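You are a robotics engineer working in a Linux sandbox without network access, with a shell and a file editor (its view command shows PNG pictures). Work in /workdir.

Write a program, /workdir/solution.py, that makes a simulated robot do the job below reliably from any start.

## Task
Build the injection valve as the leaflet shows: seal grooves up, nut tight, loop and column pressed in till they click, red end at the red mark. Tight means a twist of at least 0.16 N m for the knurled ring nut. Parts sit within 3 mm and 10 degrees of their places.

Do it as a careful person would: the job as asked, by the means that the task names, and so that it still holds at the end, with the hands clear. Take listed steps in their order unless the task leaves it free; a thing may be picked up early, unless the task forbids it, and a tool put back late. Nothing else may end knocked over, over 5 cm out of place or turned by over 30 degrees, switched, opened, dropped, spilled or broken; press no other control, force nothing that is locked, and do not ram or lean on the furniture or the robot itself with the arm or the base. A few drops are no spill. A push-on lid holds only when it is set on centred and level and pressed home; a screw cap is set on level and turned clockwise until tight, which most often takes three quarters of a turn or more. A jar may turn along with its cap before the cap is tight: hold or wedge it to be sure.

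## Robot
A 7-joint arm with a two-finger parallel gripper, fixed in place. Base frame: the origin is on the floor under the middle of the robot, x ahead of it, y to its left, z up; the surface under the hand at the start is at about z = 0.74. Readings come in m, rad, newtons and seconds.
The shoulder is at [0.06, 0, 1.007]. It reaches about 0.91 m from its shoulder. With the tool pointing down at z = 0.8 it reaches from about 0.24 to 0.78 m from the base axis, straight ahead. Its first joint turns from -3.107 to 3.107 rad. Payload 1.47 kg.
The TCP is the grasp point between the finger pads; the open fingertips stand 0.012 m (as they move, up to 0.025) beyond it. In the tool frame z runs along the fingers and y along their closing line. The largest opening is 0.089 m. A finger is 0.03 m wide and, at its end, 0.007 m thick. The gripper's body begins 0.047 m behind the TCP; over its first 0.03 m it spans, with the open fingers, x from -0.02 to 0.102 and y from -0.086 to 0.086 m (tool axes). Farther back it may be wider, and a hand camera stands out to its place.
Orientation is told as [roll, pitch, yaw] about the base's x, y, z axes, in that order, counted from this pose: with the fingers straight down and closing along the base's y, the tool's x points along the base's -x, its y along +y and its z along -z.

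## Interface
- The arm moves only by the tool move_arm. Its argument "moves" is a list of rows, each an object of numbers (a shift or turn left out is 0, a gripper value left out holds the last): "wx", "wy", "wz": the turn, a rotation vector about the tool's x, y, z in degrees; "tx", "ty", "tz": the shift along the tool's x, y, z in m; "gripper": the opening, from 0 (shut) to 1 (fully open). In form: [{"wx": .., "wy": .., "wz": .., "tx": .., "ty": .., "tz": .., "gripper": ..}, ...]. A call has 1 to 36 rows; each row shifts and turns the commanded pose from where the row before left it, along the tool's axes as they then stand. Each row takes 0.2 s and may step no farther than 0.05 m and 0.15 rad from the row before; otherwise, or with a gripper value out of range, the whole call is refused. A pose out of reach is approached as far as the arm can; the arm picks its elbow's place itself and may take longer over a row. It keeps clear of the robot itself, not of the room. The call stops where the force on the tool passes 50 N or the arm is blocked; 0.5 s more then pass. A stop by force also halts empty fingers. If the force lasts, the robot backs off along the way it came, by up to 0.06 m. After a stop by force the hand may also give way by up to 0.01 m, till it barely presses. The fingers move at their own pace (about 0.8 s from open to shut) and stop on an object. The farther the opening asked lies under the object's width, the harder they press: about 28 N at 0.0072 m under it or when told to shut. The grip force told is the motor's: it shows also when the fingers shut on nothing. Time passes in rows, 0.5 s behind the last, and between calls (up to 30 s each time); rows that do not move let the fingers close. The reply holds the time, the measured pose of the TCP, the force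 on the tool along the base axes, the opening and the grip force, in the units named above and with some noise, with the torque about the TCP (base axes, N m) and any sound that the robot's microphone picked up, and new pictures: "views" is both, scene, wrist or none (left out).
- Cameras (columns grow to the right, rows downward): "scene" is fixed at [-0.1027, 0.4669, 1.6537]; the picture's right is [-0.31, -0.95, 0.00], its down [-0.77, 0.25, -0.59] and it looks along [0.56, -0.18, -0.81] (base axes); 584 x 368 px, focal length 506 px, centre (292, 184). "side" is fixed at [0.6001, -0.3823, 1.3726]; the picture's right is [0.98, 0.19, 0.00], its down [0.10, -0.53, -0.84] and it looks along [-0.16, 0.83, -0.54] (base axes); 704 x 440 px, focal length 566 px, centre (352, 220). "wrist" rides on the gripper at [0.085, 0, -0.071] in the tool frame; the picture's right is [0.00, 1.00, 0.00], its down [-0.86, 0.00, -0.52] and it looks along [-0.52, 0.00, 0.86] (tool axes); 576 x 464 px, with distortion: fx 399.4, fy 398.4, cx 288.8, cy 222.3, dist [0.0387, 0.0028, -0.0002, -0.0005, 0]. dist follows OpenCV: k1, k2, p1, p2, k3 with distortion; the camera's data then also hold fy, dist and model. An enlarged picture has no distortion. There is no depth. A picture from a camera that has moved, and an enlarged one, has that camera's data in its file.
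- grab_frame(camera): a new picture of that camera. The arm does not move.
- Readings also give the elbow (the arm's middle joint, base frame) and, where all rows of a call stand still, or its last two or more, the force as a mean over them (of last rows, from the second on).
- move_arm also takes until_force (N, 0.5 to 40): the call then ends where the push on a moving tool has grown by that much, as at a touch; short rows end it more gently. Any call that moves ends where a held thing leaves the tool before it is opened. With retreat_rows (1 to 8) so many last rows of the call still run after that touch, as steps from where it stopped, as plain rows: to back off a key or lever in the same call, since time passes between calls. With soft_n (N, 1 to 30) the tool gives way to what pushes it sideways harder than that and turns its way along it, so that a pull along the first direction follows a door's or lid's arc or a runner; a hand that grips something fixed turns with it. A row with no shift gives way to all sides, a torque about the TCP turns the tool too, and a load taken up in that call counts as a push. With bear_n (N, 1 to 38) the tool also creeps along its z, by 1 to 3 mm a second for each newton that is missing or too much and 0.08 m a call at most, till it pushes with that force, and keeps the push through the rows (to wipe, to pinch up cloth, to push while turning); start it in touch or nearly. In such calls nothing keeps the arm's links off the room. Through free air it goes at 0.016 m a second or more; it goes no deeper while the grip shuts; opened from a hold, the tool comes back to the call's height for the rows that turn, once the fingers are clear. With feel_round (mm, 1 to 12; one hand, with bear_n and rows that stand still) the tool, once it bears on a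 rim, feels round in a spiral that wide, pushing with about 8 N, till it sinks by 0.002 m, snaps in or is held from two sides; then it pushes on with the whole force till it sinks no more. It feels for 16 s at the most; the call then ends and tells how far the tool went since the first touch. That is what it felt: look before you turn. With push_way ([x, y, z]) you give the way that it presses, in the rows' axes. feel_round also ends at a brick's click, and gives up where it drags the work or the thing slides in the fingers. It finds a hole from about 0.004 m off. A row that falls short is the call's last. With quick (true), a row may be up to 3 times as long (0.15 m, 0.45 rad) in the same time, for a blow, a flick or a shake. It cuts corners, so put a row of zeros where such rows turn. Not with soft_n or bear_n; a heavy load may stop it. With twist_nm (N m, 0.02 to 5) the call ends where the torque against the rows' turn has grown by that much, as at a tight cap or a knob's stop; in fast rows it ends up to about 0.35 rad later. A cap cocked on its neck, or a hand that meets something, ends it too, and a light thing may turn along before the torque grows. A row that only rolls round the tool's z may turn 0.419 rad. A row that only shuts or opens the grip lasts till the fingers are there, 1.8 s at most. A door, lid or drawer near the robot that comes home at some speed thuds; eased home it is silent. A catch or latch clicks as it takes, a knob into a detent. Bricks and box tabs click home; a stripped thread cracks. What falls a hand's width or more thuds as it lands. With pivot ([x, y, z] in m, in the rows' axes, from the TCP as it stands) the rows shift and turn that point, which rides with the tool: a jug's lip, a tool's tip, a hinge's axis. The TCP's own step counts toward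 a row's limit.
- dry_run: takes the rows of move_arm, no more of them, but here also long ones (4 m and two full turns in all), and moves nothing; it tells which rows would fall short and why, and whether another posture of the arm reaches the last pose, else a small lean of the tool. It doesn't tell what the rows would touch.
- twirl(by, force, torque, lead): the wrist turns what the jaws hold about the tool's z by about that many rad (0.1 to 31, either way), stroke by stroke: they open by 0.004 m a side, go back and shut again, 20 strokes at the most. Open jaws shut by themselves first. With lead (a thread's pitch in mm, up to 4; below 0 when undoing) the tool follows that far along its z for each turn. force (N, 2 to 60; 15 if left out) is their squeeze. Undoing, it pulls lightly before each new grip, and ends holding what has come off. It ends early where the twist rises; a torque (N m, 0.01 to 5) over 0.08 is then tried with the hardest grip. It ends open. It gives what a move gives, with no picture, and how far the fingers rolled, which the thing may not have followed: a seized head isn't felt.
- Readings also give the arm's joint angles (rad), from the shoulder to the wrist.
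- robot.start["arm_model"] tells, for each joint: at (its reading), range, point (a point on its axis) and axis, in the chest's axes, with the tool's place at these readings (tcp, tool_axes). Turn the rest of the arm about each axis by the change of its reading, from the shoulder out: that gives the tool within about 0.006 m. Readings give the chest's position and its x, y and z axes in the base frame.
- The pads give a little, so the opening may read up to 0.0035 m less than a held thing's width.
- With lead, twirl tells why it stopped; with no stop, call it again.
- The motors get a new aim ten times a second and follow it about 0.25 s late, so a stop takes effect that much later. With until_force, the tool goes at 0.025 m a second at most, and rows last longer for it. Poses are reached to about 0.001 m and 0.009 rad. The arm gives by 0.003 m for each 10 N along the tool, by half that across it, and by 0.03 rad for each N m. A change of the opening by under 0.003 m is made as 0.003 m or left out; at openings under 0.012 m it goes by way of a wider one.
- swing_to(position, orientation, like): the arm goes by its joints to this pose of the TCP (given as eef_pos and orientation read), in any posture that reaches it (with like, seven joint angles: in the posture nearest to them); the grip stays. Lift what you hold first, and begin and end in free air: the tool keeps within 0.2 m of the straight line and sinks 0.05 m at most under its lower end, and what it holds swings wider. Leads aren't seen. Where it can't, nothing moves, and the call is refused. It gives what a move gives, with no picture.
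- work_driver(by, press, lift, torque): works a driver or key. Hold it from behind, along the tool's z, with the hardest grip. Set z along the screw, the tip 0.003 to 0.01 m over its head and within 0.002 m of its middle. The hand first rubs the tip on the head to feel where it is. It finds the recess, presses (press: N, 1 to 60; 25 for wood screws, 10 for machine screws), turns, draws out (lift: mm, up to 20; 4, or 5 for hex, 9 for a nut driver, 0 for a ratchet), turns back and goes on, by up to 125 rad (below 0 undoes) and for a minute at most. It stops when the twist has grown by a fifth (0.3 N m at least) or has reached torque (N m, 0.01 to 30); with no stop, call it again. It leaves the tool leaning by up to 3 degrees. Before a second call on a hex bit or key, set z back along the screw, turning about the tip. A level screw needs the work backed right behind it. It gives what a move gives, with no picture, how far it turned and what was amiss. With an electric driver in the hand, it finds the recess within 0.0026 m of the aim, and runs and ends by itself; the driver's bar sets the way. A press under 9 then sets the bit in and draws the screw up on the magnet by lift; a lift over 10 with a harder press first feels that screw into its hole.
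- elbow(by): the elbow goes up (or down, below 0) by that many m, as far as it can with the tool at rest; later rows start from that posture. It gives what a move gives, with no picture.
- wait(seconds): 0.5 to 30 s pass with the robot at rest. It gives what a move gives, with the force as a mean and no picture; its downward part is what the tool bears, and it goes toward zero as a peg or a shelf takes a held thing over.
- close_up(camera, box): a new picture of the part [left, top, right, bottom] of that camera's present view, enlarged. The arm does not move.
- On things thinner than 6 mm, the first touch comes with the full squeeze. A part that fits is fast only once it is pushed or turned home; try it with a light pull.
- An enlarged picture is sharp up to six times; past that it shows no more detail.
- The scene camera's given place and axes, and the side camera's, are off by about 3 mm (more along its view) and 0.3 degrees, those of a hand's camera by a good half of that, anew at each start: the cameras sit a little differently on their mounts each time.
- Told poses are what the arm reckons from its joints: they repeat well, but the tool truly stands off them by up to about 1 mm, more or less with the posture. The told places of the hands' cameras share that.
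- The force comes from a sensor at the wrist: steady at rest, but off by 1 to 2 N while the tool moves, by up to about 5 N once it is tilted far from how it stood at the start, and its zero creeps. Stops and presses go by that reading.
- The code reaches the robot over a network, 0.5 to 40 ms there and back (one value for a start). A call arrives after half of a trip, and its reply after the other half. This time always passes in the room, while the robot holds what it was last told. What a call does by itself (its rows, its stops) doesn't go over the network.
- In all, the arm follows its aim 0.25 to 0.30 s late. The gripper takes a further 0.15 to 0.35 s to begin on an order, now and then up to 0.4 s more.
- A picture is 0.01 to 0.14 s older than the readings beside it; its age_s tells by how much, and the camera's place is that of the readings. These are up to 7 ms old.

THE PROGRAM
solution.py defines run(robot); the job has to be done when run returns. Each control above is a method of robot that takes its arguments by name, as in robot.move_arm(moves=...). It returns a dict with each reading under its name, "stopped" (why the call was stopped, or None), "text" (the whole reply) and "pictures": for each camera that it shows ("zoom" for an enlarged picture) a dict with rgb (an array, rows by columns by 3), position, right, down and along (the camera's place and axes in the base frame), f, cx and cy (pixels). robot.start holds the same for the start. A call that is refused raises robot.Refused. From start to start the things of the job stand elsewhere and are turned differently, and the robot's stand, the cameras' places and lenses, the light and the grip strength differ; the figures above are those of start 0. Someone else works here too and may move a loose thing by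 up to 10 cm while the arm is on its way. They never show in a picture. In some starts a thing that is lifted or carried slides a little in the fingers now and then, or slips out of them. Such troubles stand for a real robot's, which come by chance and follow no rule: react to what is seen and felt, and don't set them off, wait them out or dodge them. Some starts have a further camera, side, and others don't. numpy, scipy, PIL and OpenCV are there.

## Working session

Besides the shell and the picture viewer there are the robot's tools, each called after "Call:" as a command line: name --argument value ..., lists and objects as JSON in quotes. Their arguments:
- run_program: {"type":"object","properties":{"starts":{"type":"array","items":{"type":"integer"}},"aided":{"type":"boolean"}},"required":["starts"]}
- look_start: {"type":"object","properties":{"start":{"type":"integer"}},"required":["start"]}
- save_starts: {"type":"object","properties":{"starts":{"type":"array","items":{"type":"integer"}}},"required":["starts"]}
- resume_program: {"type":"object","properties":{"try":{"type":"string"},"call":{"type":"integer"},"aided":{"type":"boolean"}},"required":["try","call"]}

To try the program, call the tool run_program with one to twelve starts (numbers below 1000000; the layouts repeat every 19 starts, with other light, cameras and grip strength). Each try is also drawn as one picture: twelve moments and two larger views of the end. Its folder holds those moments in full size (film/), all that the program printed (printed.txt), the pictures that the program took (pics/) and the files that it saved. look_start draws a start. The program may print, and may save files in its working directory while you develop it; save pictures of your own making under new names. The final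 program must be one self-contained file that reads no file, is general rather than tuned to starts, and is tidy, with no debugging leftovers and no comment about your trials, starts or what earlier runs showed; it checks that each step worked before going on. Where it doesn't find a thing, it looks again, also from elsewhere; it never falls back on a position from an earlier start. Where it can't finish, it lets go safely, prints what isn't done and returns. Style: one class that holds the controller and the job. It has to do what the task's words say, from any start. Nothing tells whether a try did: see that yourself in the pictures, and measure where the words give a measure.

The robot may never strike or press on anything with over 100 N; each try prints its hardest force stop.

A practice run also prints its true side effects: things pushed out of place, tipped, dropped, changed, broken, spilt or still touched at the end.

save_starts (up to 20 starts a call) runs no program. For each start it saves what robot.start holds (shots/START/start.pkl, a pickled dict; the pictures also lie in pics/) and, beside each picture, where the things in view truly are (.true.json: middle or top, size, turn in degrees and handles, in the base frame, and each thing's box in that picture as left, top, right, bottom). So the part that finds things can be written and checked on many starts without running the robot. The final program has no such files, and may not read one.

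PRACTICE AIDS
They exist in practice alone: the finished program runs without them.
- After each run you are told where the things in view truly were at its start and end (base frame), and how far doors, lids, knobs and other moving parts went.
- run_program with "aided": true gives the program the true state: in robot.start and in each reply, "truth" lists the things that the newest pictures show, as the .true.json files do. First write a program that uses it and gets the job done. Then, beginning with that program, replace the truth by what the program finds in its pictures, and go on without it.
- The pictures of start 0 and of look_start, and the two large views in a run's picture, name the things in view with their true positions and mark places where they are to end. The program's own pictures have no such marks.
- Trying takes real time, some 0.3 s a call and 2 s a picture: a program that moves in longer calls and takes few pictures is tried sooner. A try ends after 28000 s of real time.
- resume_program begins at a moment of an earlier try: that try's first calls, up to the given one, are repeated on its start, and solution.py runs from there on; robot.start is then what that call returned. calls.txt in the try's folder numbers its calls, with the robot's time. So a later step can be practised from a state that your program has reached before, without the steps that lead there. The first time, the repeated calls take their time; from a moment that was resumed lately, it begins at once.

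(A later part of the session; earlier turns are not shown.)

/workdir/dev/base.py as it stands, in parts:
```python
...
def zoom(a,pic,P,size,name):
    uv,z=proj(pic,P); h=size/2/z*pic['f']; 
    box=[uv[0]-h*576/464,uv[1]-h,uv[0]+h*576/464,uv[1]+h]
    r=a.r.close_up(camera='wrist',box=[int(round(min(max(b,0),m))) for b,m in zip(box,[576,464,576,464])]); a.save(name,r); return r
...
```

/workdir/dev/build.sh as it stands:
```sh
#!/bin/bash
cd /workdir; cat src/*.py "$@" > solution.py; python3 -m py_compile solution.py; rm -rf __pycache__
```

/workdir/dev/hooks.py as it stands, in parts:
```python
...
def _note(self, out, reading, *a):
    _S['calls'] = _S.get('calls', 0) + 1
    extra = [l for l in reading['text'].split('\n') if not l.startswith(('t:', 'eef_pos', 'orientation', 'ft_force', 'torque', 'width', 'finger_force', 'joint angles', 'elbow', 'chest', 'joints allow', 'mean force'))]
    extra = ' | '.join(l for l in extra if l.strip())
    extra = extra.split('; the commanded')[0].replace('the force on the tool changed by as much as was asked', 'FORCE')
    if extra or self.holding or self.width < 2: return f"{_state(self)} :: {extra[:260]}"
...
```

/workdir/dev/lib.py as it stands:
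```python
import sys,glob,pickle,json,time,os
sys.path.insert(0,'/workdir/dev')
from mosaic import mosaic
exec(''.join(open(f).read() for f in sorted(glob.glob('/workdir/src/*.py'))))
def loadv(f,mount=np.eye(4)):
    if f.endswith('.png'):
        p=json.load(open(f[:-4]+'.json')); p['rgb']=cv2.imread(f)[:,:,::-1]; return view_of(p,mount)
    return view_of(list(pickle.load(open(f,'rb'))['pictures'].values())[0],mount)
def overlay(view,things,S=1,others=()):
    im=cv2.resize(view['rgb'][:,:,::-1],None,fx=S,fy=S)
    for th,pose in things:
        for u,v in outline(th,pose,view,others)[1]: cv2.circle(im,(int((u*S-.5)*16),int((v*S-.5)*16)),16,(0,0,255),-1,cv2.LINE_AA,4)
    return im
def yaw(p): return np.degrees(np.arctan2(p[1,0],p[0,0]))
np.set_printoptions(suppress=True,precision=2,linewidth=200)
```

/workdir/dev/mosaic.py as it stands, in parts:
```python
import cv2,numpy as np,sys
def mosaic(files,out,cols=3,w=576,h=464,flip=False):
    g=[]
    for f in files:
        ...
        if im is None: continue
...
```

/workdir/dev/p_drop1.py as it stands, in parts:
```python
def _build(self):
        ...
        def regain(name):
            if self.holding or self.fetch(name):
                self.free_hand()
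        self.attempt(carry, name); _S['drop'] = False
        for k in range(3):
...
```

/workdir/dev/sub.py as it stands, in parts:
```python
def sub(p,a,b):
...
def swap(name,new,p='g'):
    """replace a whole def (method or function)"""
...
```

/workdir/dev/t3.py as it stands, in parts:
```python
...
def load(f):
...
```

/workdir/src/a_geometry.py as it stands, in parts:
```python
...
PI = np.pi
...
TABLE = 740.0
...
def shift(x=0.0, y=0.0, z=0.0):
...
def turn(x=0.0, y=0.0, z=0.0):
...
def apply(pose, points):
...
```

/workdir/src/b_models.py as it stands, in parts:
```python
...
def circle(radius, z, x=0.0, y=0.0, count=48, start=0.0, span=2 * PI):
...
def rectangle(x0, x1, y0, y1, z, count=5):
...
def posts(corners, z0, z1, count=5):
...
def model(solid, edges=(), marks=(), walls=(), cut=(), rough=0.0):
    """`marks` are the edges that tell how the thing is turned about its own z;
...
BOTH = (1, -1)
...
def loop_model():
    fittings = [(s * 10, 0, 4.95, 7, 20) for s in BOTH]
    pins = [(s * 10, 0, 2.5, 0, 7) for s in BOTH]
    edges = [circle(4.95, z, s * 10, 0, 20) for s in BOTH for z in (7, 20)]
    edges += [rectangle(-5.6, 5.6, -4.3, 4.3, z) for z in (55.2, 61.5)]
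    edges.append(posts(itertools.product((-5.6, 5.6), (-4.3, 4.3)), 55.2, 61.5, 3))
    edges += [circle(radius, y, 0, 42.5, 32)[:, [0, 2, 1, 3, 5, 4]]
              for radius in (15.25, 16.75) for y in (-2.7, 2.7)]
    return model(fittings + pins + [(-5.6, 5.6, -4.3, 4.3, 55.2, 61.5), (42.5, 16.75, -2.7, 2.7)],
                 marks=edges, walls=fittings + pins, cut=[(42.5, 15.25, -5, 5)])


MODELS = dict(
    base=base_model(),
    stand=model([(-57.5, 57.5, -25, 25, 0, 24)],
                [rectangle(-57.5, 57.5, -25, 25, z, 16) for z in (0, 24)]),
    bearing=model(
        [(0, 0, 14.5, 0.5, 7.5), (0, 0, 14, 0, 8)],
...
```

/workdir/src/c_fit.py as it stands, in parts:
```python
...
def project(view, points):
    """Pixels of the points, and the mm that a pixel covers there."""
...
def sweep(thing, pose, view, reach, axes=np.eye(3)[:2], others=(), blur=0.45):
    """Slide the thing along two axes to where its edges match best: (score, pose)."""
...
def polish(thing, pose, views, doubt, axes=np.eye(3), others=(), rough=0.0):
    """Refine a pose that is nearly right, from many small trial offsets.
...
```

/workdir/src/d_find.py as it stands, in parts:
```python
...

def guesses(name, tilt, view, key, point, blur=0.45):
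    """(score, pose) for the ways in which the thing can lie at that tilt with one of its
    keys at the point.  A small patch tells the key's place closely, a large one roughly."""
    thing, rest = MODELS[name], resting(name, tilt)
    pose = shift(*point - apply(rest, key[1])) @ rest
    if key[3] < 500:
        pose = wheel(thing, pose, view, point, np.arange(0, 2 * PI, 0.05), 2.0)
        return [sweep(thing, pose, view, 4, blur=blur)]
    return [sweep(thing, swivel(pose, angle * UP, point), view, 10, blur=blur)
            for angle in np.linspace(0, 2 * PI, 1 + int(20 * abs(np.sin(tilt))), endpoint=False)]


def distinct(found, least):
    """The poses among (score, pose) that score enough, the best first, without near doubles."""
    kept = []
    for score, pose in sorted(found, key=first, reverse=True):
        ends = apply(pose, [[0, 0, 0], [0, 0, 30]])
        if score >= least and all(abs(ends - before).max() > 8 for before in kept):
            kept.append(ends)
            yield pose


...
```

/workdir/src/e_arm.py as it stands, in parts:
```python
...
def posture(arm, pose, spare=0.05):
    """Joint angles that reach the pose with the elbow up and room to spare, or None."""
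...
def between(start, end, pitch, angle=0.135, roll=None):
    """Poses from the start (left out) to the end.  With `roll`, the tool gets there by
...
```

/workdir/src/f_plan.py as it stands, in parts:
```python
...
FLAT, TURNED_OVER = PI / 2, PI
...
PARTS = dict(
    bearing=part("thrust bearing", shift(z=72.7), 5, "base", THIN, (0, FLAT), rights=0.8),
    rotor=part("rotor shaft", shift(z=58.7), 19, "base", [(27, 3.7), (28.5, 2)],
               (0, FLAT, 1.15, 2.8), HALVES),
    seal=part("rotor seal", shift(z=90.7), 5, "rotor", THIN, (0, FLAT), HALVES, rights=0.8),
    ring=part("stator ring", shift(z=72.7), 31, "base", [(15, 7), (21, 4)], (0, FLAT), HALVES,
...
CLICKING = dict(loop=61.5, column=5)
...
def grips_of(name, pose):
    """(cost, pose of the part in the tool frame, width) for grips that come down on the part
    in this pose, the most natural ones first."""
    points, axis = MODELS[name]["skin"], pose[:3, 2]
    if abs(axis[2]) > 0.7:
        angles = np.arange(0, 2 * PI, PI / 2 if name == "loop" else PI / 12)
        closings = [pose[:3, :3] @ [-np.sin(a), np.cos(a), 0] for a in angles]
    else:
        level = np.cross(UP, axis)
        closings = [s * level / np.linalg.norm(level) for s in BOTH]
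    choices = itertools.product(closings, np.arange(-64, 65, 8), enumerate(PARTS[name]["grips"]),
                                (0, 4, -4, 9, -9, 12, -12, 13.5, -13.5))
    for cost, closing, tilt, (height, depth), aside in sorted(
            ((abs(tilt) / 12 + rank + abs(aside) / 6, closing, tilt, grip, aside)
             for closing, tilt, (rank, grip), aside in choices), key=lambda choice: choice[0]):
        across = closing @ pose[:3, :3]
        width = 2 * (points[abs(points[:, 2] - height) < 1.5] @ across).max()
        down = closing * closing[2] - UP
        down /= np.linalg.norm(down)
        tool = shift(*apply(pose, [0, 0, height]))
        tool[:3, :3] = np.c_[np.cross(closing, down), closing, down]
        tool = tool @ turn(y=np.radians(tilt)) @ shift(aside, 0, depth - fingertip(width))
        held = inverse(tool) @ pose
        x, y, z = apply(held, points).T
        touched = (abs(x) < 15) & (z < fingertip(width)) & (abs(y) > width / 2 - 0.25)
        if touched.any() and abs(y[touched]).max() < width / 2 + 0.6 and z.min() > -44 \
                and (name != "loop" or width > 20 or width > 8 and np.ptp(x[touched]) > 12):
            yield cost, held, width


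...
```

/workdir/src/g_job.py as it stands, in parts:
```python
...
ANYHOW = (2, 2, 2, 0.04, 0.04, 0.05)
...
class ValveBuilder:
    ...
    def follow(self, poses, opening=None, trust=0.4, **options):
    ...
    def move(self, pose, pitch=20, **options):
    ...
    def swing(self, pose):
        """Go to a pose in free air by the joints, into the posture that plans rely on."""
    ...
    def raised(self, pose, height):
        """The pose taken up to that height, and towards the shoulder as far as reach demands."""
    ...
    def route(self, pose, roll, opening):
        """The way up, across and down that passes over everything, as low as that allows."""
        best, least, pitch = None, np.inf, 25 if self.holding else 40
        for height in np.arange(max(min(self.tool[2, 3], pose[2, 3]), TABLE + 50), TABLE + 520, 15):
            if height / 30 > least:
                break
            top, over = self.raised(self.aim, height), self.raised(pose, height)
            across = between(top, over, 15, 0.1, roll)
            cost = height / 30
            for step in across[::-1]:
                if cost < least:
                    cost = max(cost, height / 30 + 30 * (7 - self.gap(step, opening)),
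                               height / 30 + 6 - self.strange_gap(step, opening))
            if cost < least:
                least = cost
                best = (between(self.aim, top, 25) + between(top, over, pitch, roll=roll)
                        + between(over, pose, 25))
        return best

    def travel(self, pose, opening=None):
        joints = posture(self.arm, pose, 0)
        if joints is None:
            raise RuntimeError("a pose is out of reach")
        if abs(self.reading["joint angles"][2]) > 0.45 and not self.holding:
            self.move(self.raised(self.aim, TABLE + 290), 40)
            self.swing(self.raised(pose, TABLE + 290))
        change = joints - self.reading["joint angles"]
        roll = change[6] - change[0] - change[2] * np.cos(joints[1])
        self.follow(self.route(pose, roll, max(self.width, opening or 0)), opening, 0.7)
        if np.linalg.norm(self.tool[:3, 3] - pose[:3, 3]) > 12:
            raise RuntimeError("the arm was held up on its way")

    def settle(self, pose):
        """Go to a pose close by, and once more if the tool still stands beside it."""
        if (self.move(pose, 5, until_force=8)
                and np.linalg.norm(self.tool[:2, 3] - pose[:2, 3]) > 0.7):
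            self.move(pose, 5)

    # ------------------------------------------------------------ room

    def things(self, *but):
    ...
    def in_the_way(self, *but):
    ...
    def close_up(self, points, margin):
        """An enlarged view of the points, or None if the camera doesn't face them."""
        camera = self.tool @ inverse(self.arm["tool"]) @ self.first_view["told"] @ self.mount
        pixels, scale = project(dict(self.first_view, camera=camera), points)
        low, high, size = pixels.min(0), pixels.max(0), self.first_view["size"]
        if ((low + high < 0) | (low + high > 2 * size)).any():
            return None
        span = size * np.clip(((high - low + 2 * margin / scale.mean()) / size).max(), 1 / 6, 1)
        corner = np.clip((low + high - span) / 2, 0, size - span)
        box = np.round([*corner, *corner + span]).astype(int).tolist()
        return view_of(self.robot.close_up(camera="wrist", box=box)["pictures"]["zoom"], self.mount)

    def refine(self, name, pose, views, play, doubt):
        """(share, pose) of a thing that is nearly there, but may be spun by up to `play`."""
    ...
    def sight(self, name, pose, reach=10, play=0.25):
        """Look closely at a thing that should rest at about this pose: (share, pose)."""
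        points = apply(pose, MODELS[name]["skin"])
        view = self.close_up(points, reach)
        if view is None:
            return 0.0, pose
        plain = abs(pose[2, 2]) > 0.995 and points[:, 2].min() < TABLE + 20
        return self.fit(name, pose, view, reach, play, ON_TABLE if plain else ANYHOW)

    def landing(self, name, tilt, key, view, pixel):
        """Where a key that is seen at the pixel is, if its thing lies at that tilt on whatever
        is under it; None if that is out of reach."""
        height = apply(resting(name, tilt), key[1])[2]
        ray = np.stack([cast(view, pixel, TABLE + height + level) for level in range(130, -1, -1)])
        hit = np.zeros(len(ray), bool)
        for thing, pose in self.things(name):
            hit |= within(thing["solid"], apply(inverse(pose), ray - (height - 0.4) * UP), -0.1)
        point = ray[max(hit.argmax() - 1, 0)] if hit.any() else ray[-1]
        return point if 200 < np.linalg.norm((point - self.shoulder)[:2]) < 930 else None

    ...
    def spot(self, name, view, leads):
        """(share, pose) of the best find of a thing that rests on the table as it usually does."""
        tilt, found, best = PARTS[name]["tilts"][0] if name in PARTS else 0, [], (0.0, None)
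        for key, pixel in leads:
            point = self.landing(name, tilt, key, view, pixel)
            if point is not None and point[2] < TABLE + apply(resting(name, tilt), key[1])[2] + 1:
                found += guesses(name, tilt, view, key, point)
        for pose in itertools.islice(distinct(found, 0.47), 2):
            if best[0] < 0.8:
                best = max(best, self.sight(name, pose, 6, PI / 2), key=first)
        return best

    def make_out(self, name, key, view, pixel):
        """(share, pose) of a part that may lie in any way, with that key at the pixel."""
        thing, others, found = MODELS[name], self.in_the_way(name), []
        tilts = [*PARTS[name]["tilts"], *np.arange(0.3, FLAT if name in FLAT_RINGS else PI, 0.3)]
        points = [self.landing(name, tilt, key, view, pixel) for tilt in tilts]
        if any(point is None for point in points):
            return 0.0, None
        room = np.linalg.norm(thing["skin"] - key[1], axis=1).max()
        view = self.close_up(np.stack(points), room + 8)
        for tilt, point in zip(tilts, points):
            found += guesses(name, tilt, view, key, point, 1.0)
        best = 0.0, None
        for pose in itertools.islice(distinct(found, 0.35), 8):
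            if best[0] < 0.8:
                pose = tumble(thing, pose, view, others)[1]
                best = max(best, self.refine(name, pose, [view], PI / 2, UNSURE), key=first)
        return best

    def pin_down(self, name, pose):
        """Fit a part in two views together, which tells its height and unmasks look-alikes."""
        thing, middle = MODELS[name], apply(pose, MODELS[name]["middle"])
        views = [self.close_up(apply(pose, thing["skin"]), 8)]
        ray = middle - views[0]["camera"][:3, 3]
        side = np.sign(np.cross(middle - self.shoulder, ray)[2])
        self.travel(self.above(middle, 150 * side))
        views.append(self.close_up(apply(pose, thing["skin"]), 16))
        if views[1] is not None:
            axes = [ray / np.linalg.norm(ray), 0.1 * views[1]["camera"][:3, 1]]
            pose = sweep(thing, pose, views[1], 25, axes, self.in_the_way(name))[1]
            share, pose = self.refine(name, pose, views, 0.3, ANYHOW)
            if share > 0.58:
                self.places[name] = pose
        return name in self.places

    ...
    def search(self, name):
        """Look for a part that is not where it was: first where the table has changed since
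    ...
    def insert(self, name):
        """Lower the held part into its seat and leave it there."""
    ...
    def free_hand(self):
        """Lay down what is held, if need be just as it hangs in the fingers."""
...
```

```bash
cd /workdir && cat > dev/ev.sh <<'EOF'
#!/bin/bash
# ev.sh run [from] [lines] : events only
sed -n "/${2:-survey}/,\$p" /workdir/runs/$1/log.txt | grep -v "^   o\|^   make\| :: $\|stopped in row [0-9]*: FORCE$\|attempt ===\|measure_held\|drift_of\|put_down\|pin_down.*True\|survey\|calibrate" | sed 's/ T\[[^]]*\]//; s/ open [0-9]* held.*//; s/choose_grip/grip/; s/  */ /g' | cut -c1-140 | head -n ${3:-100}
EOF
chmod +x dev/ev.sh; dev/ev.sh 024_start13 survey 130
```

```text
[38] grip stator direct tilt 0>0
[54] FORCED DROP stator 1/17
carry stator: forced drop
[61] search stator [484. 285.4 739.8] y49.0 t0.6 up1.0 ERR[-0.1 -0.7 -0.2] true y49.0 t0
[61] grip stator direct tilt 1>-0
[82] grip nut direct tilt 0>0
[92] FORCED DROP nut 5/15
carry nut: forced drop
[99] search nut [480.3 236.4 740.7] y90.0 t0.5 up1.0 ERR[ 0.2 -0.5 0.7] true y-87.0 t0
[99] grip nut direct tilt -0>-0
[118] grip loop direct tilt 0>0
[127] search loop [427.2 568.3 757.5] y-33.1 t0.0 up1.0 ERR[ 1.2 -1.7 0.3] true y-33.0 t0
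[127] grip loop direct tilt 0>0
[139] FORCED DROP loop 5/9
carry loop: forced drop
[148] pin_down loop False from ERR[-12.4 -4. 13.6] true y109.0 t89
[165] pin_down loop False from ERR[-1.1 1.6 -4.5] true y109.0 t89
[230] pin_down loop False from ERR[-1.5 3.3 -6.2] true y109.0 t89
[244] pin_down loop False from ERR[-10.3 -1.6 13.7] true y109.0 t89
regain loop: it was not found
[263] pin_down loop False from ERR[-10.4 -2.4 11.6] true y109.0 t89
[279] pin_down loop False from ERR[-1.2 2.9 -5.5] true y109.0 t89
[301] pin_down loop False from ERR[ -0.8 3.4 -13.7] true y109.0 t89
[330] pin_down loop False from ERR[ -4.6 5.7 -10.8] true y109.0 t89
[337] pin_down loop False from ERR[-6.6 -0.2 12.9] true y109.0 t89
[356] pin_down loop False from ERR[-1.2 2.6 -5.7] true y109.0 t89
[367] pin_down loop False from ERR[-14.6 -3.7 10.7] true y109.0 t89
regain loop: it was not found
[399] pin_down loop False from ERR[-1. 1.7 -3.5] true y109.0 t89
[426] pin_down loop False from ERR[-18.8 -4.8 14.6] true y109.0 t89
[447] pin_down loop False from ERR[-3.2 3. -6.3] true y109.0 t89
[478] pin_down loop False from ERR[-10.6 -2. 13.4] true y109.0 t89
[486] pin_down loop False from ERR[ 437. -414.2 16. ] true y109.0 t89
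[494] pin_down loop False from ERR[ 441.9 -412.1 13.5] true y109.0 t89
regain loop: it was not found
[494] grip seal direct tilt 0>0
[508] FORCED DROP seal 9/12
[510] F[ 0.3 -0.7 0. ] w42.5 part [ -0.3 0.2 114. ] y180.0 t0.3 :: heard: thud
carry seal: forced drop
[516] search seal [315.7 522.6 747.2] y74.2 t0.3 up-1.0 ERR[-0.3 -0.5 -0.8] true y74.0 t180
[516 cpu20] grip seal DETOUR [472.1 254.4 755.2] y100.3 t84.3 tilt 64>-21
regain seal: the arm was held up on its way
[556] F[ 0.2 -1.1 4.2] w28.8 part [214.8 -83.6 56.8] y145.8 t82.0 :: stops so far: 1, the hardest at 63 N | stopped in row 4: the force on t
regain seal: the arm was held up on its way
[557] F[ 0.4 -0.8 0.2] w28.8 part [214.7 -84.2 72. ] y145.8 t82.0 :: stops so far: 1, the hardest at 63 N
[559] F[ 3.6 -1.8 40.7] w28.4 part [212.9 -85.4 53.7] y145.5 t83.2 :: stops so far: 1, the hardest at 63 N
regain seal: the arm was held up on its way
[560] F[ 7.1 0.8 17.1] w28.4 part [212.7 -89. 55. ] y145.9 t83.1 :: stops so far: 1, the hardest at 63 N
[562] F[ 0.1 -1. 3.4] w28.4 part [213.2 -84.6 54.4] y145.7 t83.0 :: stops so far: 2, the hardest at 63 N | stopped in row 4: the force on th
free_hand : the arm was held up on its way
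[562] grip column direct tilt 8>8
[564] F[ 0.1 -0.9 -0.2] w28.4 part [188.8 -20.6 39. ] y-176.7 t55.7 :: stops so far: 2, the hardest at 63 N
[566] F[ 0.5 -0.4 0.1] w28.4 part [189.8 -18.5 32.6] y-176.2 t55.7 :: stops so far: 2, the hardest at 63 N
[569] F[ 0.3 -0.7 0. ] w28.4 tool [523. 329.8 772. ] y40.1 t8.3 :: stops so far: 2, the hardest at 63 N
[570] F[ 0. -0.7 -0.1] w28.4 tool [518.8 326.3 806.6] y40.1 t8.3 :: stops so far: 2, the hardest at 63 N
carry column: the fingers missed it
[574] F[-0.1 -0.4 -0.4] w88.9 tool [ 559.8 452.4 1135.2] y42.0 t31.1 :: stops so far: 2, the hardest at 63 N
[575] F[ 0.2 -0.7 -0.2] w88.9 tool [ 560.1 451.9 1134.7] y42.0 t31.1 :: stops so far: 2, the hardest at 63 N
[577] F[ 0.7 -0.5 -0.2] w88.9 tool [ 416.7 189.1 1135.1] y28.3 t31.3 :: stops so far: 2, the hardest at 63 N
[578] F[ 0.1 -0.6 -0.3] w88.9 tool [ 416.9 190.4 1135.2] y27.6 t31.5 :: stops so far: 2, the hardest at 63 N
[582] F[ 0.5 -0.5 -0.2] w88.9 tool [ 399. 414.8 1035.1] y50.2 t30.9 :: stops so far: 2, the hardest at 63 N
[582 cpu2] search column [549.5 351.8 746.7] y129.6 t89.9 up0.0 ERR[-0.5 -1.2 -0.3] true y40.0 t0
[582] grip column direct tilt 16>16
[586] F[ 0.1 -0.4 0. ] w24.8 tool [526.4 331.1 805.1] y39.7 t16.1 :: stops so far: 2, the hardest at 63 N
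[587] F[ 0.1 -0.6 0.1] w24.8 tool [526.5 333.3 799.1] y39.7 t15.4 :: stops so far: 2, the hardest at 63 N
[589] F[ 0.2 -0.6 -0.1] w24.8 tool [532.5 338.9 771.3] y39.7 t15.5 :: stops so far: 2, the hardest at 63 N
[590] F[ 0.1 -0.7 -0.1] w15.8 tool [532.5 338.8 771.3] y39.7 t15.5 :: stops so far: 2, the hardest at 63 N
[592] F[ 0.2 -0.7 -0.8] w15.8 part [193.6 27.4 16.5] y174.7 t89.7 :: stops so far: 2, the hardest at 63 N
[593] F[ 0.3 -0.7 -0.9] w15.8 part [193.9 27.4 31.3] y174.7 t89.7 :: stops so far: 2, the hardest at 63 N
[596] F[ 0.1 -0.8 -0.4] w14.0 part [272.9 -86.1 22. ] y160.2 t89.7 :: stops so far: 2, the hardest at 63 N
regain column: it slipped out of the fingers
[601] F[ 0.3 -0.5 -0.5] w88.9 tool [ 416.6 189.1 1135.2] y27.9 t31.0 :: stops so far: 2, the hardest at 63 N
[603] F[ 0.3 -0.7 -0.3] w88.9 tool [ 498.9 70.5 1034.9] y9.3 t31.4 :: stops so far: 2, the hardest at 63 N
[603] search column [514.9 232.4 746.3] y119.0 t89.9 up-0.0 ERR[-0.1 -0.6 -0.7] true y29.0 t180
[603] grip column direct tilt 0>0
[607] F[ 0.1 -0.9 0.1] w24.5 tool [548.2 252. 802.9] y29.0 t0.2 :: stops so far: 2, the hardest at 63 N
[608] F[ 0.2 -0.6 0. ] w24.5 tool [547.9 251. 797.1] y29.0 t0.5 :: stops so far: 2, the hardest at 63 N
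[610] F[ 0.3 -1.1 0.1] w24.5 tool [548.1 251. 768.1] y29.0 t0.4 :: stops so far: 2, the hardest at 63 N
[612] F[ 0.3 -1. 0.3] w15.8 tool [548. 251.1 768.2] y29.0 t0.4 :: stops so far: 2, the hardest at 63 N
[613] F[ 0.2 -0.8 -0.6] w15.8 part [254.3 -81. 16.4] y164.2 t89.7 :: stops so far: 2, the hardest at 63 N
[614] F[ 0.4 -0.9 -0.6] w15.8 part [254.6 -80.8 31. ] y164.2 t89.5 :: stops so far: 2, the hardest at 63 N
[616] F[ 0.4 -0.8 -0.5] w15.8 part [273.2 -86.7 21.7] y159.8 t89.9 :: stops so far: 2, the hardest at 63 N
[617] F[ 0.1 -0.8 -0.5] w15.8 part [273.2 -86.2 11.7] y160.3 t90.0 :: stops so far: 2, the hardest at 63 N
[621] F[ 0.2 -0.9 0. ] w31.7 tool [559.4 230.7 768.2] y24.7 t1.5 :: stops so far: 2, the hardest at 63 N
[622] F[ 0.2 -1.4 -0.1] w31.7 tool [558.7 229.6 813.1] y24.7 t1.5 :: stops so far: 2, the hardest at 63 N
[622] grip ring direct tilt 0>0
[625] F[ 0.2 -1.3 2.8] w54.0 tool [367.8 333.4 807.3] y69.3 t0.3 :: stops so far: 2, the hardest at 63 N
[629] F[ 0.4 -0.6 -0.4] w88.9 tool [ 285.6 335.4 1134.3] y55.7 t31.4 :: stops so far: 2, the hardest at 63 N
[631] F[ 0.1 -0.8 -0.4] w88.9 tool [ 387. 218.6 1034.3] y34.0 t31.1 :: stops so far: 2, the hardest at 63 N
[631] search ring [331.4 371.2 739.6] y116.8 t0.1 up1.0 ERR[-0.6 0.2 -0.4] true y-63.0 t0
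[631] grip ring direct tilt 0>0
[635] F[0.1 0. 2.9] w54.0 tool [331.5 374. 807.1] y42.0 t0.3 :: stops so far: 2, the hardest at 63 N
[635] grip ring direct tilt 0>0
[637] F[ 0.6 -1.1 -0.6] w52.9 tool [ 333.1 371.1 1028.7] y41.8 t0.0 :: stops so far: 2, the hardest at 63 N
[639] F[ 0.2 -0.8 0.1] w52.9 tool [ 326.1 379. 1029.8] y26.3 t0.1 :: stops so far: 2, the hardest at 63 N
[641] F[ 0.2 -0.7 0.1] w52.9 tool [325.7 378.7 806. ] y26.3 t0.0 :: stops so far: 2, the hardest at 63 N
[642] F[ 0.1 -0.9 -0.2] w52.9 tool [326.7 378.5 800.6] y26.3 t0.1 :: stops so far: 2, the hardest at 63 N
[645] F[ 0.3 -0.7 1.3] w52.9 tool [326.6 378.4 781.5] y25.9 t0.1 :: stops so far: 2, the hardest at 63 N
[646] F[ 0. -0.7 -0.2] w52.9 tool [326.2 378.4 816.4] y25.9 t0.1 :: stops so far: 2, the hardest at 63 N
carry ring: the fingers missed it
[650] F[ 0.1 -0.7 -0.6] w88.9 tool [ 286.7 336.2 1135.6] y56.1 t31.1 :: stops so far: 2, the hardest at 63 N
[652] F[ 0.2 -0.7 -0.4] w88.9 tool [ 384.6 227.7 1034.3] y35.1 t31.1 :: stops so far: 2, the hardest at 63 N
[652] search ring [325.8 378.5 739.8] y116.4 t0.4 up1.0 ERR[-0.2 -0.4 -0.2] true y-64.0 t0
[652] grip ring direct tilt -0>0
[656] F[ 0.1 -0.9 0. ] w52.9 tool [325.5 379.6 806.8] y26.3 t0.2 :: stops so far: 2, the hardest at 63 N
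[657] F[ 0.2 -0.9 0.1] w52.9 tool [326.4 378.6 800.1] y26.3 t0.2 :: stops so far: 2, the hardest at 63 N
[659] F[ 0.1 -0.8 0.1] w52.9 tool [325.9 379. 772.1] y26.3 t0.3 :: stops so far: 2, the hardest at 63 N
[660] F[ 0.2 -0.9 0.2] w42.8 tool [325.9 378.9 772. ] y26.3 t0.3 :: stops so far: 2, the hardest at 63 N
[662] F[ 0.4 -0.9 -0.6] w42.8 part [ 17.8 -111.6 10. ] y161.2 t0.4 :: stops so far: 2, the hardest at 63 N
[663] F[ 0.1 -0.8 -0.7] w42.8 part [ 18. -111.5 24.5] y161.2 t0.4 :: stops so far: 2, the hardest at 63 N
[666] F[ 0.2 -0.8 -0.5] w42.8 part [209.2 -95.9 14.4] y166.5 t0.1 :: stops so far: 2, the hardest at 63 N
[667] F[ 0.2 -0.8 -0.3] w42.8 part [208.4 -95.8 4.9] y166.4 t0.2 :: stops so far: 2, the hardest at 63 N
[670] F[ 0.3 -0.7 0.1] w59.0 tool [471.8 254.3 772. ] y31.6 t0.5 :: stops so far: 2, the hardest at 63 N
[672] F[ 0.2 -0.8 0. ] w59.0 tool [471.3 253.9 817.5] y31.6 t0.6 :: stops so far: 2, the hardest at 63 N
[672] grip rotor direct tilt 8>8
[675] F[ 0.5 -0.7 0. ] w39.2 tool [549.9 511.1 822.9] y73.2 t8.1 :: stops so far: 2, the hardest at 63 N
[676] F[-0.2 -0.6 -0.2] w39.2 tool [552.5 512. 816.7] y72.7 t8.1 :: stops so far: 2, the hardest at 63 N
[678] F[ 0.2 -0.7 0. ] w39.2 tool [553.8 516.1 788.3] y72.7 t8.1 :: stops so far: 2, the hardest at 63 N
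[681] F[ 0.1 -0.7 0. ] w28.8 tool [553.7 516. 788.3] y72.7 t8.1 :: stops so far: 2, the hardest at 63 N
[682] F[ 0.3 -0.6 -0.8] w28.8 part [ 79.2 149.6 9.6] y28.0 t0.0 :: stops so far: 2, the hardest at 63 N
[684] F[ 0.1 -0.6 -0.5] w28.8 part [ 57.1 106.6 115.1] y20.0 t0.3 :: stops so far: 2, the hardest at 63 N
[684] FORCED DROP rotor 9/14
[686] F[ 0.2 -0.7 0. ] w42.8 part [ 12.2 20.7 114.7] y4.3 t0.3 :: heard: thud | stops so far: 2, the hardest at 63 N
carry rotor: forced drop
[689] F[ 0. -0.6 -0.3] w88.9 tool [ 376.8 596.4 1135. ] y61.6 t30.9 :: stops so far: 2, the hardest at 63 N
[695] F[ 0.1 -0.3 -0.4] w88.9 tool [ 545. 355.8 1034.2] y36.6 t31.2 :: stops so far: 2, the hardest at 63 N
[695 cpu4] search rotor [474. 499.7 753.4] y121.7 t89.2 up0.0 ERR[-0.3 -0.7 -1.3] true y122.0 t90
[695] grip rotor DETOUR [524.3 215.3 754.5] y-42.2 t90.0 tilt -0>-1
[699] F[ 0.2 -0.7 0.2] w38.9 tool [497.5 514.2 809.8] y31.4 t0.2 :: stops so far: 2, the hardest at 63 N
[700] F[ 0.2 -0.6 0.2] w38.9 tool [497.4 513.9 804.3] y31.4 t0.6 :: stops so far: 2, the hardest at 63 N
```

```bash
cd /workdir && python3 - <<'EOF'
s=open('dev/hooks.py').read()
s=s.replace("'joints allow', 'mean force'","'joints allow', 'mean force', 'stops so far'")
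open('dev/hooks.py','w').write(s)
s=open('dev/p_drop1.py').read()
s=s.replace("                self.free_hand()\n","                self.free_hand(); self.search(name)\n")
open('dev/p_drop1.py','w').write(s)
EOF
cd runs/024_start13; sed -n '/^.118. choose_grip loop/,/^.127/p' log.txt | cut -c1-110 | head -8;  sed -n '/FORCED DROP loop/,/^.165/p' log.txt | grep -v "^   o.* 0\.[0-4]" | cut -c1-120 | head -30
```

```text
[118] choose_grip loop direct tilt 0>0 open 43 held [-0. -0. 59.] y90.0 t0.0
   o43 loop 0.49 n99 [427.1 570.  757.8] y-31.5 t0.0 d[ 0.  -0.2 -0.2]
   o44 stand 0.79 n63 [405.4 582.5 740.5] y-33.1 t0.0 d[-0.  -0.   0.5]
[127] search loop [427.2 568.3 757.5] y-33.1 t0.0 up1.0 ERR[ 1.2 -1.7  0.3] true y-33.0 t0
[139] FORCED DROP loop 5/9
[141]  F[-0.1  0.  -0.4] T[0.01, 0.01, 0.0] w47.9 part [ -8.3  15.5 116.9] y2.3 t0.3 :: 
carry loop: forced drop
[141] attempt === ('loop',) False
   o46 loop 0.54 n60 [368.1 533.2 740.7] y-153.8 t9.4 d[-0.3 -0.1  1. ]
   o47 loop 0.56 n65 [367.7 531.8 740.3] y20.3 t9.7 d[-0.1 -0.2 -0.2]
   make_out loop yellow [297. 311.] 0.56 cpu2 ERR[-12.4  -4.   13.6] true y109.0 t89
[148] pin_down loop False from ERR[-12.4  -4.   13.6] true y109.0 t89
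   make_out loop yellow [245.  87.] 0.46 cpu2 ERR[-10.2 -12.   13.7] true y109.0 t89
   make_out loop yellow [380.  71.] 0.24 cpu0 ERR[ 268.8 -343.8   13.5] true y109.0 t89
   o68 loop 0.57 n72 [408.2 551.8 754.4] y-71.7 t86.6 d[-0.2  0.7 -1.9]
   make_out loop yellow [ 16. 167.] 0.57 cpu2 ERR[-1.1  1.6 -4.5] true y109.0 t89
[165] pin_down loop False from ERR[-1.1  1.6 -4.5] true y109.0 t89
```

```bash
cd /workdir/runs/024_start13; python3 ../../dev/mosaic.py /tmp/m.jpg 3 480 o043_loop.jpg o047_loop.jpg o068_loop.jpg
```

```text
(no output)
```

View /tmp/m.jpg

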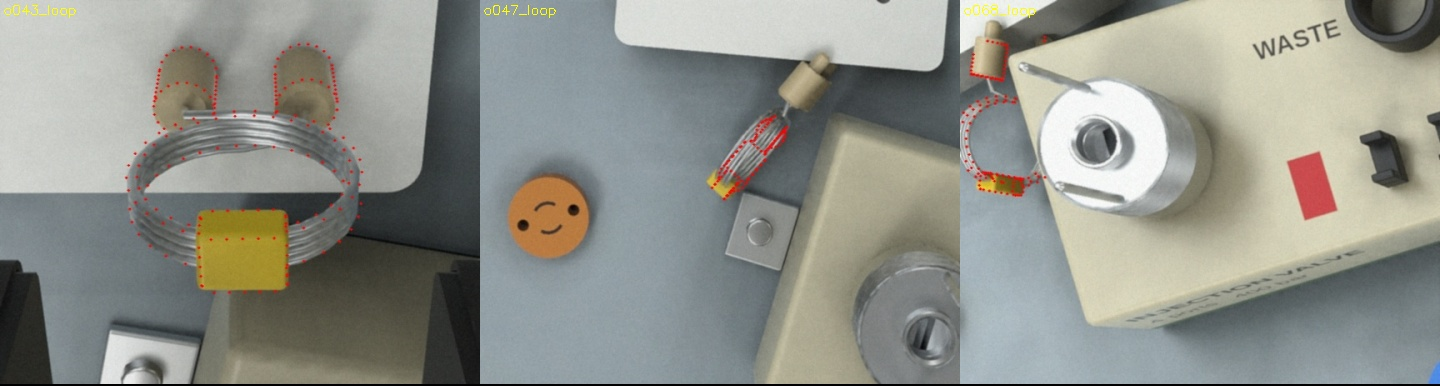

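```bash
cd /workdir; for r in 022_start9 022_start12 023_start14 023_start15; do grep "   o.* loop" runs/$r/log.txt | awk '{printf "%s:%s ", $1,$3}'; echo; done; ls runs/022_start9/pics | tail -42 | grep png | tr '\n' ' '
```

```text
o69:0.61 o70:0.63 o71:0.65 o72:0.51 o73:0.50 o74:0.42 o75:0.46 o76:0.39 o77:0.34 o79:0.66 o80:0.67 o81:0.67 o82:0.73 o83:0.72 o84:0.73 
o78:0.51 o79:0.62 o80:0.65 o81:0.36 o82:0.30 o83:0.31 o84:0.46 o85:0.30 o86:0.31 o88:0.68 o89:0.68 o90:0.67 o91:0.72 o92:0.71 o93:0.71 
o77:0.68 o78:0.53 o79:0.50 o80:0.39 o81:0.55 o82:0.31 o83:0.62 o84:0.22 o85:0.48 o87:0.61 o88:0.69 o89:0.65 o90:0.65 o91:0.64 o92:0.64 o93:0.73 o94:0.74 o95:0.74 
o69:0.55 o70:0.67 o71:0.67 o72:0.48 o73:0.48 o74:0.43 o75:0.31 o76:0.35 o77:0.36 o79:0.73 o80:0.75 o81:0.76 o82:0.71 o83:0.73 o84:0.73 
131_zoom.png 136_zoom.png 139_zoom.png 146_zoom.png 147_zoom.png 154_zoom.png 165_zoom.png 167_zoom.png 175_zoom.png 176_zoom.png 185_zoom.png 195_zoom.png 198_zoom.png 204_zoom.png 205_zoom.png 211_zoom.png 222_zoom.png 225_zoom.png 232_zoom.png 233_zoom.png 241_zoom.png 
```

```bash
cd /workdir/runs; python3 ../dev/mosaic.py /tmp/m.jpg 3 520 022_start9/o069_loop.jpg 022_start9/o071_loop.jpg 022_start9/o082_loop.jpg 022_start12/o078_loop.jpg 023_start14/o078_loop.jpg 023_start14/o093_loop.jpg
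```

```text
(no output)
```

View /tmp/m.jpg

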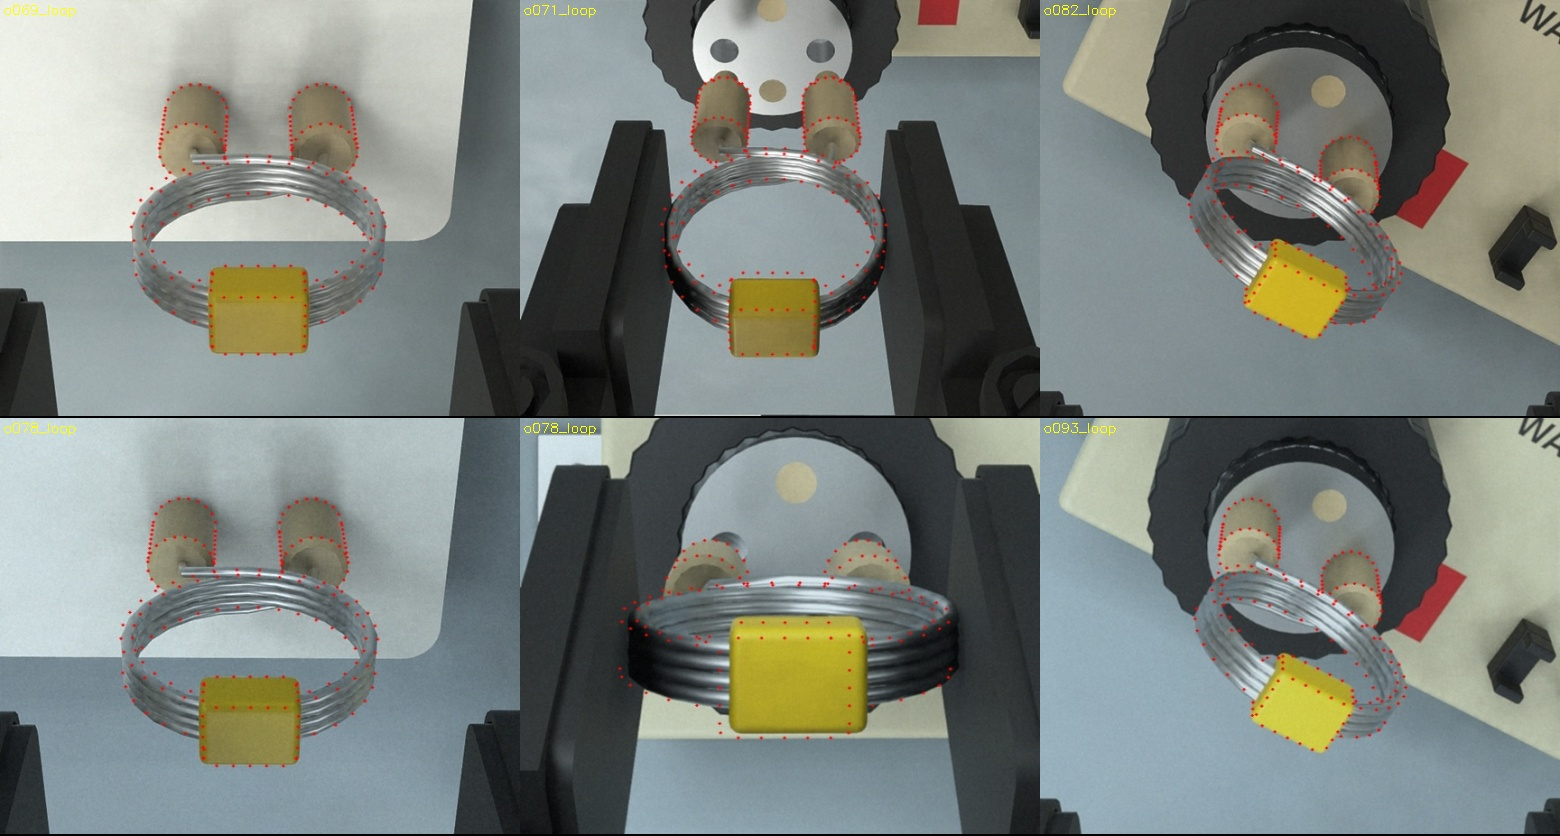

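```bash
cd /workdir; cat > dev/t6.py <<'EOF'
from lib import *
def lm(y0,p,ri,ro,s,tag=(5.6,4.3,55.2,61.5)):
    fittings = [(k * 10, 0, 4.95, 7, 20) for k in BOTH]; pins = [(k * 10, 0, 2.5, 0, 7) for k in BOTH]
    a,b,z0,z1=tag
    edges = [circle(4.95, z, k * 10, 0, 20) for k in BOTH for z in (7, 20)]
    edges += [rectangle(-a, a, -b, b, z) for z in (z0, z1)]
    edges.append(posts(itertools.product((-a, a), (-b, b)), z0, z1, 3))
    for radius in (ri,ro):
        c=circle(radius, 0, 0, 42.5, 32, -PI/2)[:, [0, 2, 1, 3, 5, 4]]
        c[:,1]=s*(y0-p*(np.arange(32)+.5)/32)
        edges+= [c, c*[-1,-1,1,-1,-1,1]]
    return model(fittings + pins + [(-a,a,-b,b,z0,z1), (42.5, 16.4, -2, 2)], marks=edges, walls=fittings + pins, cut=[(42.5, 15.6, -5, 5)])
data=[]
for r in ('022_start9','022_start12','023_start14','023_start15','023_start16','022_start1'):
    fs=sorted(glob.glob(f'/workdir/runs/{r}/state_*.pkl'),key=lambda f:int(f.split('_')[-1][:-4]))
    s0=pickle.load(open(fs[2],'rb')); s1=pickle.load(open(fs[-1],'rb'))
    for f in sorted(glob.glob(f'/workdir/runs/{r}/pics/*zoom.png'))[-16:]:
        v=loadv(f,s1['mount'])
        for pose in (s0['places']['loop'],s1['places']['loop']):
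            px,sc=project(v,apply(pose,MODELS['loop']['middle']))
            if np.linalg.norm(px-v['size']/2)<60 and sc<0.3:
                q=sweep(MODELS['loop'],pose,v,4)[1]; q,sh,_=polish(MODELS['loop'],q,[v],[1,1,1,.01,.01,.03])
                if sh>0.5: data.append((v,q))
print(len(data))
def sc(m): return np.mean([polish(m,q,[v],[.4,.4,.4,.005,.005,.01])[1] for v,q in data[::2]])
print(sc(MODELS['loop']))
for s in (1,-1): print(s,sc(lm(3.1,1.25,15.4,16.6,s)))
x=[3.1,1.25,15.4,16.6,5.6,4.3,55.2,61.5]; S=max((1,-1),key=lambda s:sc(lm(*x[:4],s)))
f=lambda x: sc(lm(*x[:4],S,x[4:])); b=f(x)
for it in range(2):
    for i in range(8):
        for d in (0.15,-0.15):
            while True:
                y=list(x); y[i]+=d; c=f(y)
                if c>b+0.002: x,b=y,c
                else: break
    print(S,np.round(x,2),b)
EOF
cd dev && time python3 t6.py
```

```text
20
0.6989800248497571
1 0.6881501387217076
-1 0.6592780071614948
1 [ 3.1   1.25 15.55 16.75  5.6   4.3  55.35 61.5 ] 0.7054334951785413
1 [ 3.1   1.25 15.55 16.75  5.6   4.3  55.35 61.5 ] 0.7054334951785413
real	0m11.432s
user	0m10.890s
sys	0m0.447s
```

```bash
cd /workdir && cat > /tmp/e4.py <<'EOF'
import sys; sys.path.insert(0,'/workdir/dev')
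from sub import *
sub('b','marks=edges, walls=fittings + pins, cut=[(42.5, 15.25, -5, 5)])','marks=edges, walls=fittings + pins, cut=[(42.5, 15.25, -5, 5)], rough=0.08)')
sub('g','''"""An enlarged view of the points, or None if the camera doesn't face them."""''','''"""An enlarged view of the points."""''')
sub('g','''        if ((low + high < 0) | (low + high > 2 * size)).any():
            return None
''','')
sub('g','''        view = self.close_up(points, reach)
        if view is None:
            return 0.0, pose
''','''        view = self.close_up(points, reach)
''')
sub('g','''        if view is None:
            return np.eye(4)
''','')
sub('g','''        if view is None:
            return
''','')
sub('g','''        if views[1] is not None:
            axes = [ray / np.linalg.norm(ray), 0.1 * views[1]["camera"][:3, 1]]
            pose = sweep(thing, pose, views[1], 25, axes, self.in_the_way(name))[1]
            share, pose = self.refine(name, pose, views, 0.3, ANYHOW)
            if share > 0.58:
                self.places[name] = pose
''','''        axes = [ray / np.linalg.norm(ray), 0.1 * views[1]["camera"][:3, 1]]
        pose = sweep(thing, pose, views[1], 25, axes, self.in_the_way(name))[1]
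        share, pose = self.refine(name, pose, views, 0.3, ANYHOW)
        if share > 0.58:
            self.places[name] = pose
''')
swap('resting','''
def resting(name, lie):
    """The thing on the plane z = 0, lying with its axis at a tilt and rolled about that axis."""
    pose = turn(y=lie[0]) @ turn(z=PI / 2 + lie[1])
    return shift(z=-apply(pose, MODELS[name]["skin"])[:, 2].min()) @ pose
''','d')
sub('d','def guesses(name, tilt, view, key, point, blur=0.45):','def guesses(name, lie, view, key, point, blur=0.45):')
sub('d','''for the ways in which the thing can lie at that tilt with one of its
    keys at the point.''','''for the ways in which the thing can lie like that with one of its
    keys at the point.''')
sub('d','MODELS[name], resting(name, tilt)','MODELS[name], resting(name, lie)')
sub('d','np.sin(tilt))), endpoint','np.sin(lie[0]))), endpoint')
sub('g','def landing(self, name, tilt, key, view, pixel):','def landing(self, name, lie, key, view, pixel):')
sub('g','if its thing lies at that tilt on whatever','if its thing lies like that on whatever')
sub('g','height = apply(resting(name, tilt), key[1])[2]','height = apply(resting(name, lie), key[1])[2]')
sub('g','''        tilt, found, best = PARTS[name]["tilts"][0] if name in PARTS else 0, [], (0.0, None)
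''','''        lie, found, best = (FLAT if name in CLICKING else 0, 0), [], (0.0, None)
''')
sub('g','''            point = self.landing(name, tilt, key, view, pixel)
            if point is not None and point[2] < TABLE + apply(resting(name, tilt), key[1])[2] + 1:
                found += guesses(name, tilt, view, key, point)''','''            point = self.landing(name, lie, key, view, pixel)
            if point is not None and point[2] < TABLE + apply(resting(name, lie), key[1])[2] + 1:
                found += guesses(name, lie, view, key, point)''')
sub('g','''        points = [self.landing(name, tilt, key, view, pixel) for tilt in tilts]
''','''        lies = list(itertools.product(tilts, np.arange(0, PI, PI / 5) if name == "loop" else [0]))
        points = [self.landing(name, lie, key, view, pixel) for lie in lies]
''')
sub('g','''        for tilt, point in zip(tilts, points):
            found += guesses(name, tilt, view, key, point, 1.0)''','''        for lie, point in zip(lies, points):
            found += guesses(name, lie, view, key, point, 1.0)''')
sub('d','''        ends = apply(pose, [[0, 0, 0], [0, 0, 30]])
''','''        ends = apply(pose, [[0, 0, 0], [0, 0, 30]])
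''')
sub('f','''    if abs(axis[2]) > 0.7:
        angles = np.arange(0, 2 * PI, PI / 2 if name == "loop" else PI / 12)
        closings = [pose[:3, :3] @ [-np.sin(a), np.cos(a), 0] for a in angles]
    else:''','''    if abs(axis[2]) > 0.7 or name == "loop":
        angles = np.arange(0, 2 * PI, PI / 2 if name == "loop" else PI / 12)
        closings = [pose[:3, :3] @ [-np.sin(a), np.cos(a), 0] for a in angles]
        closings = [closing for closing in closings if abs(closing[2]) < 0.8]
    else:''')
sub('f','''        if touched.any() and abs(y[touched]).max() < width / 2 + 0.6 and z.min() > -44 \\
                and (name != "loop" or width > 20 or width > 8 and np.ptp(x[touched]) > 12):
''','''        if touched.any() and abs(y[touched]).max() < width / 2 + 0.6 and z.min() > -44 \\
                and (name != "loop" or width > 20 or width > 8 and np.ptp(x[touched]) > 9):
''')
swap('travel','''
    def travel(self, pose, opening=None):
        """Go to a pose over everything that stands about; the last of a descent is felt."""
        joints = posture(self.arm, pose, 0)
        if joints is None:
            raise RuntimeError("a pose is out of reach")
        if abs(self.reading["joint angles"][2]) > 0.45 and not self.holding:
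            self.move(self.raised(self.aim, TABLE + 290), 40)
            self.swing(self.raised(pose, TABLE + 290))
        change = joints - self.reading["joint angles"]
        roll = change[6] - change[0] - change[2] * np.cos(joints[1])
        poses = self.route(pose, roll, max(self.width, opening or 0))
        low = [step[2, 3] < min(pose[2, 3] + 45, TABLE + 120) for step in poses]
        if low[-1] and not all(low):
            poses = poses[:len(low) - low[::-1].index(False)]
        if self.follow(poses, opening, 0.7) and low[-1] and not all(low):
            self.move(pose, 5, until_force=8)
        if np.linalg.norm(self.tool[:3, 3] - pose[:3, 3]) > 12:
            self.move(shift(z=25) @ self.aim, 5)
            raise RuntimeError("the arm was held up on its way")
''')
sub('g','''        best, least, pitch = None, np.inf, 25 if self.holding else 40
        for height in np.arange(max(min(self.tool[2, 3], pose[2, 3]), TABLE + 50), TABLE + 520, 15):''','''        best, least = None, np.inf
        pitch, lowest = (25, TABLE + 50) if self.holding else (40, TABLE + 100)
        for height in np.arange(max(min(self.tool[2, 3], pose[2, 3]), lowest), TABLE + 520, 15):''')
EOF
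python3 /tmp/e4.py; sed -n '/def route/,/return best/p' src/g_job.py
```

```text
    def route(self, pose, roll, opening):
        """The way up, across and down that passes over everything, as low as that allows."""
        best, least = None, np.inf
        pitch, lowest = (25, TABLE + 50) if self.holding else (40, TABLE + 100)
        for height in np.arange(max(min(self.tool[2, 3], pose[2, 3]), lowest), TABLE + 520, 15):
            if height / 30 > least:
                break
            top, over = self.raised(self.aim, height), self.raised(pose, height)
            across = between(top, over, 15, 0.1, roll)
            cost = height / 30
            for step in across[::-1]:
                if cost < least:
                    cost = max(cost, height / 30 + 30 * (7 - self.gap(step, opening)),
                               height / 30 + 6 - self.strange_gap(step, opening))
            if cost < least:
                least = cost
                best = (between(self.aim, top, 25) + between(top, over, pitch, roll=roll)
                        + between(over, pose, 25))
        return best
```

```bash
cd /workdir && cat > /tmp/e5.py <<'EOF'
import sys; sys.path.insert(0,'/workdir/dev')
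from sub import *
sub('g','''"""The way up, across and down that passes over everything, as low as that allows."""''','''"""The way up and across to over the pose that clears everything, as low as that allows."""''')
sub('g','''                best = (between(self.aim, top, 25) + between(top, over, pitch, roll=roll)
                        + between(over, pose, 25))''','''                best = between(self.aim, top, 25) + between(top, over, pitch, roll=roll)''')
sub('g','''        poses = self.route(pose, roll, max(self.width, opening or 0))
        low = [step[2, 3] < min(pose[2, 3] + 45, TABLE + 120) for step in poses]
        if low[-1] and not all(low):
            poses = poses[:len(low) - low[::-1].index(False)]
        if self.follow(poses, opening, 0.7) and low[-1] and not all(low):
            self.move(pose, 5, until_force=8)
''','''        way, low = self.route(pose, roll, max(self.width, opening or 0)), TABLE + 100
        way += [step for step in between(way[-1], pose, 25) if step[2, 3] > low]
        if self.follow(way, opening, 0.7) and pose[2, 3] <= low:
            self.move(pose, 5, until_force=8)
''')
EOF
python3 /tmp/e5.py; dev/build.sh dev/hooks.py dev/p_drop.py dev/p_drop1.py
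```

```text
(no output)
```

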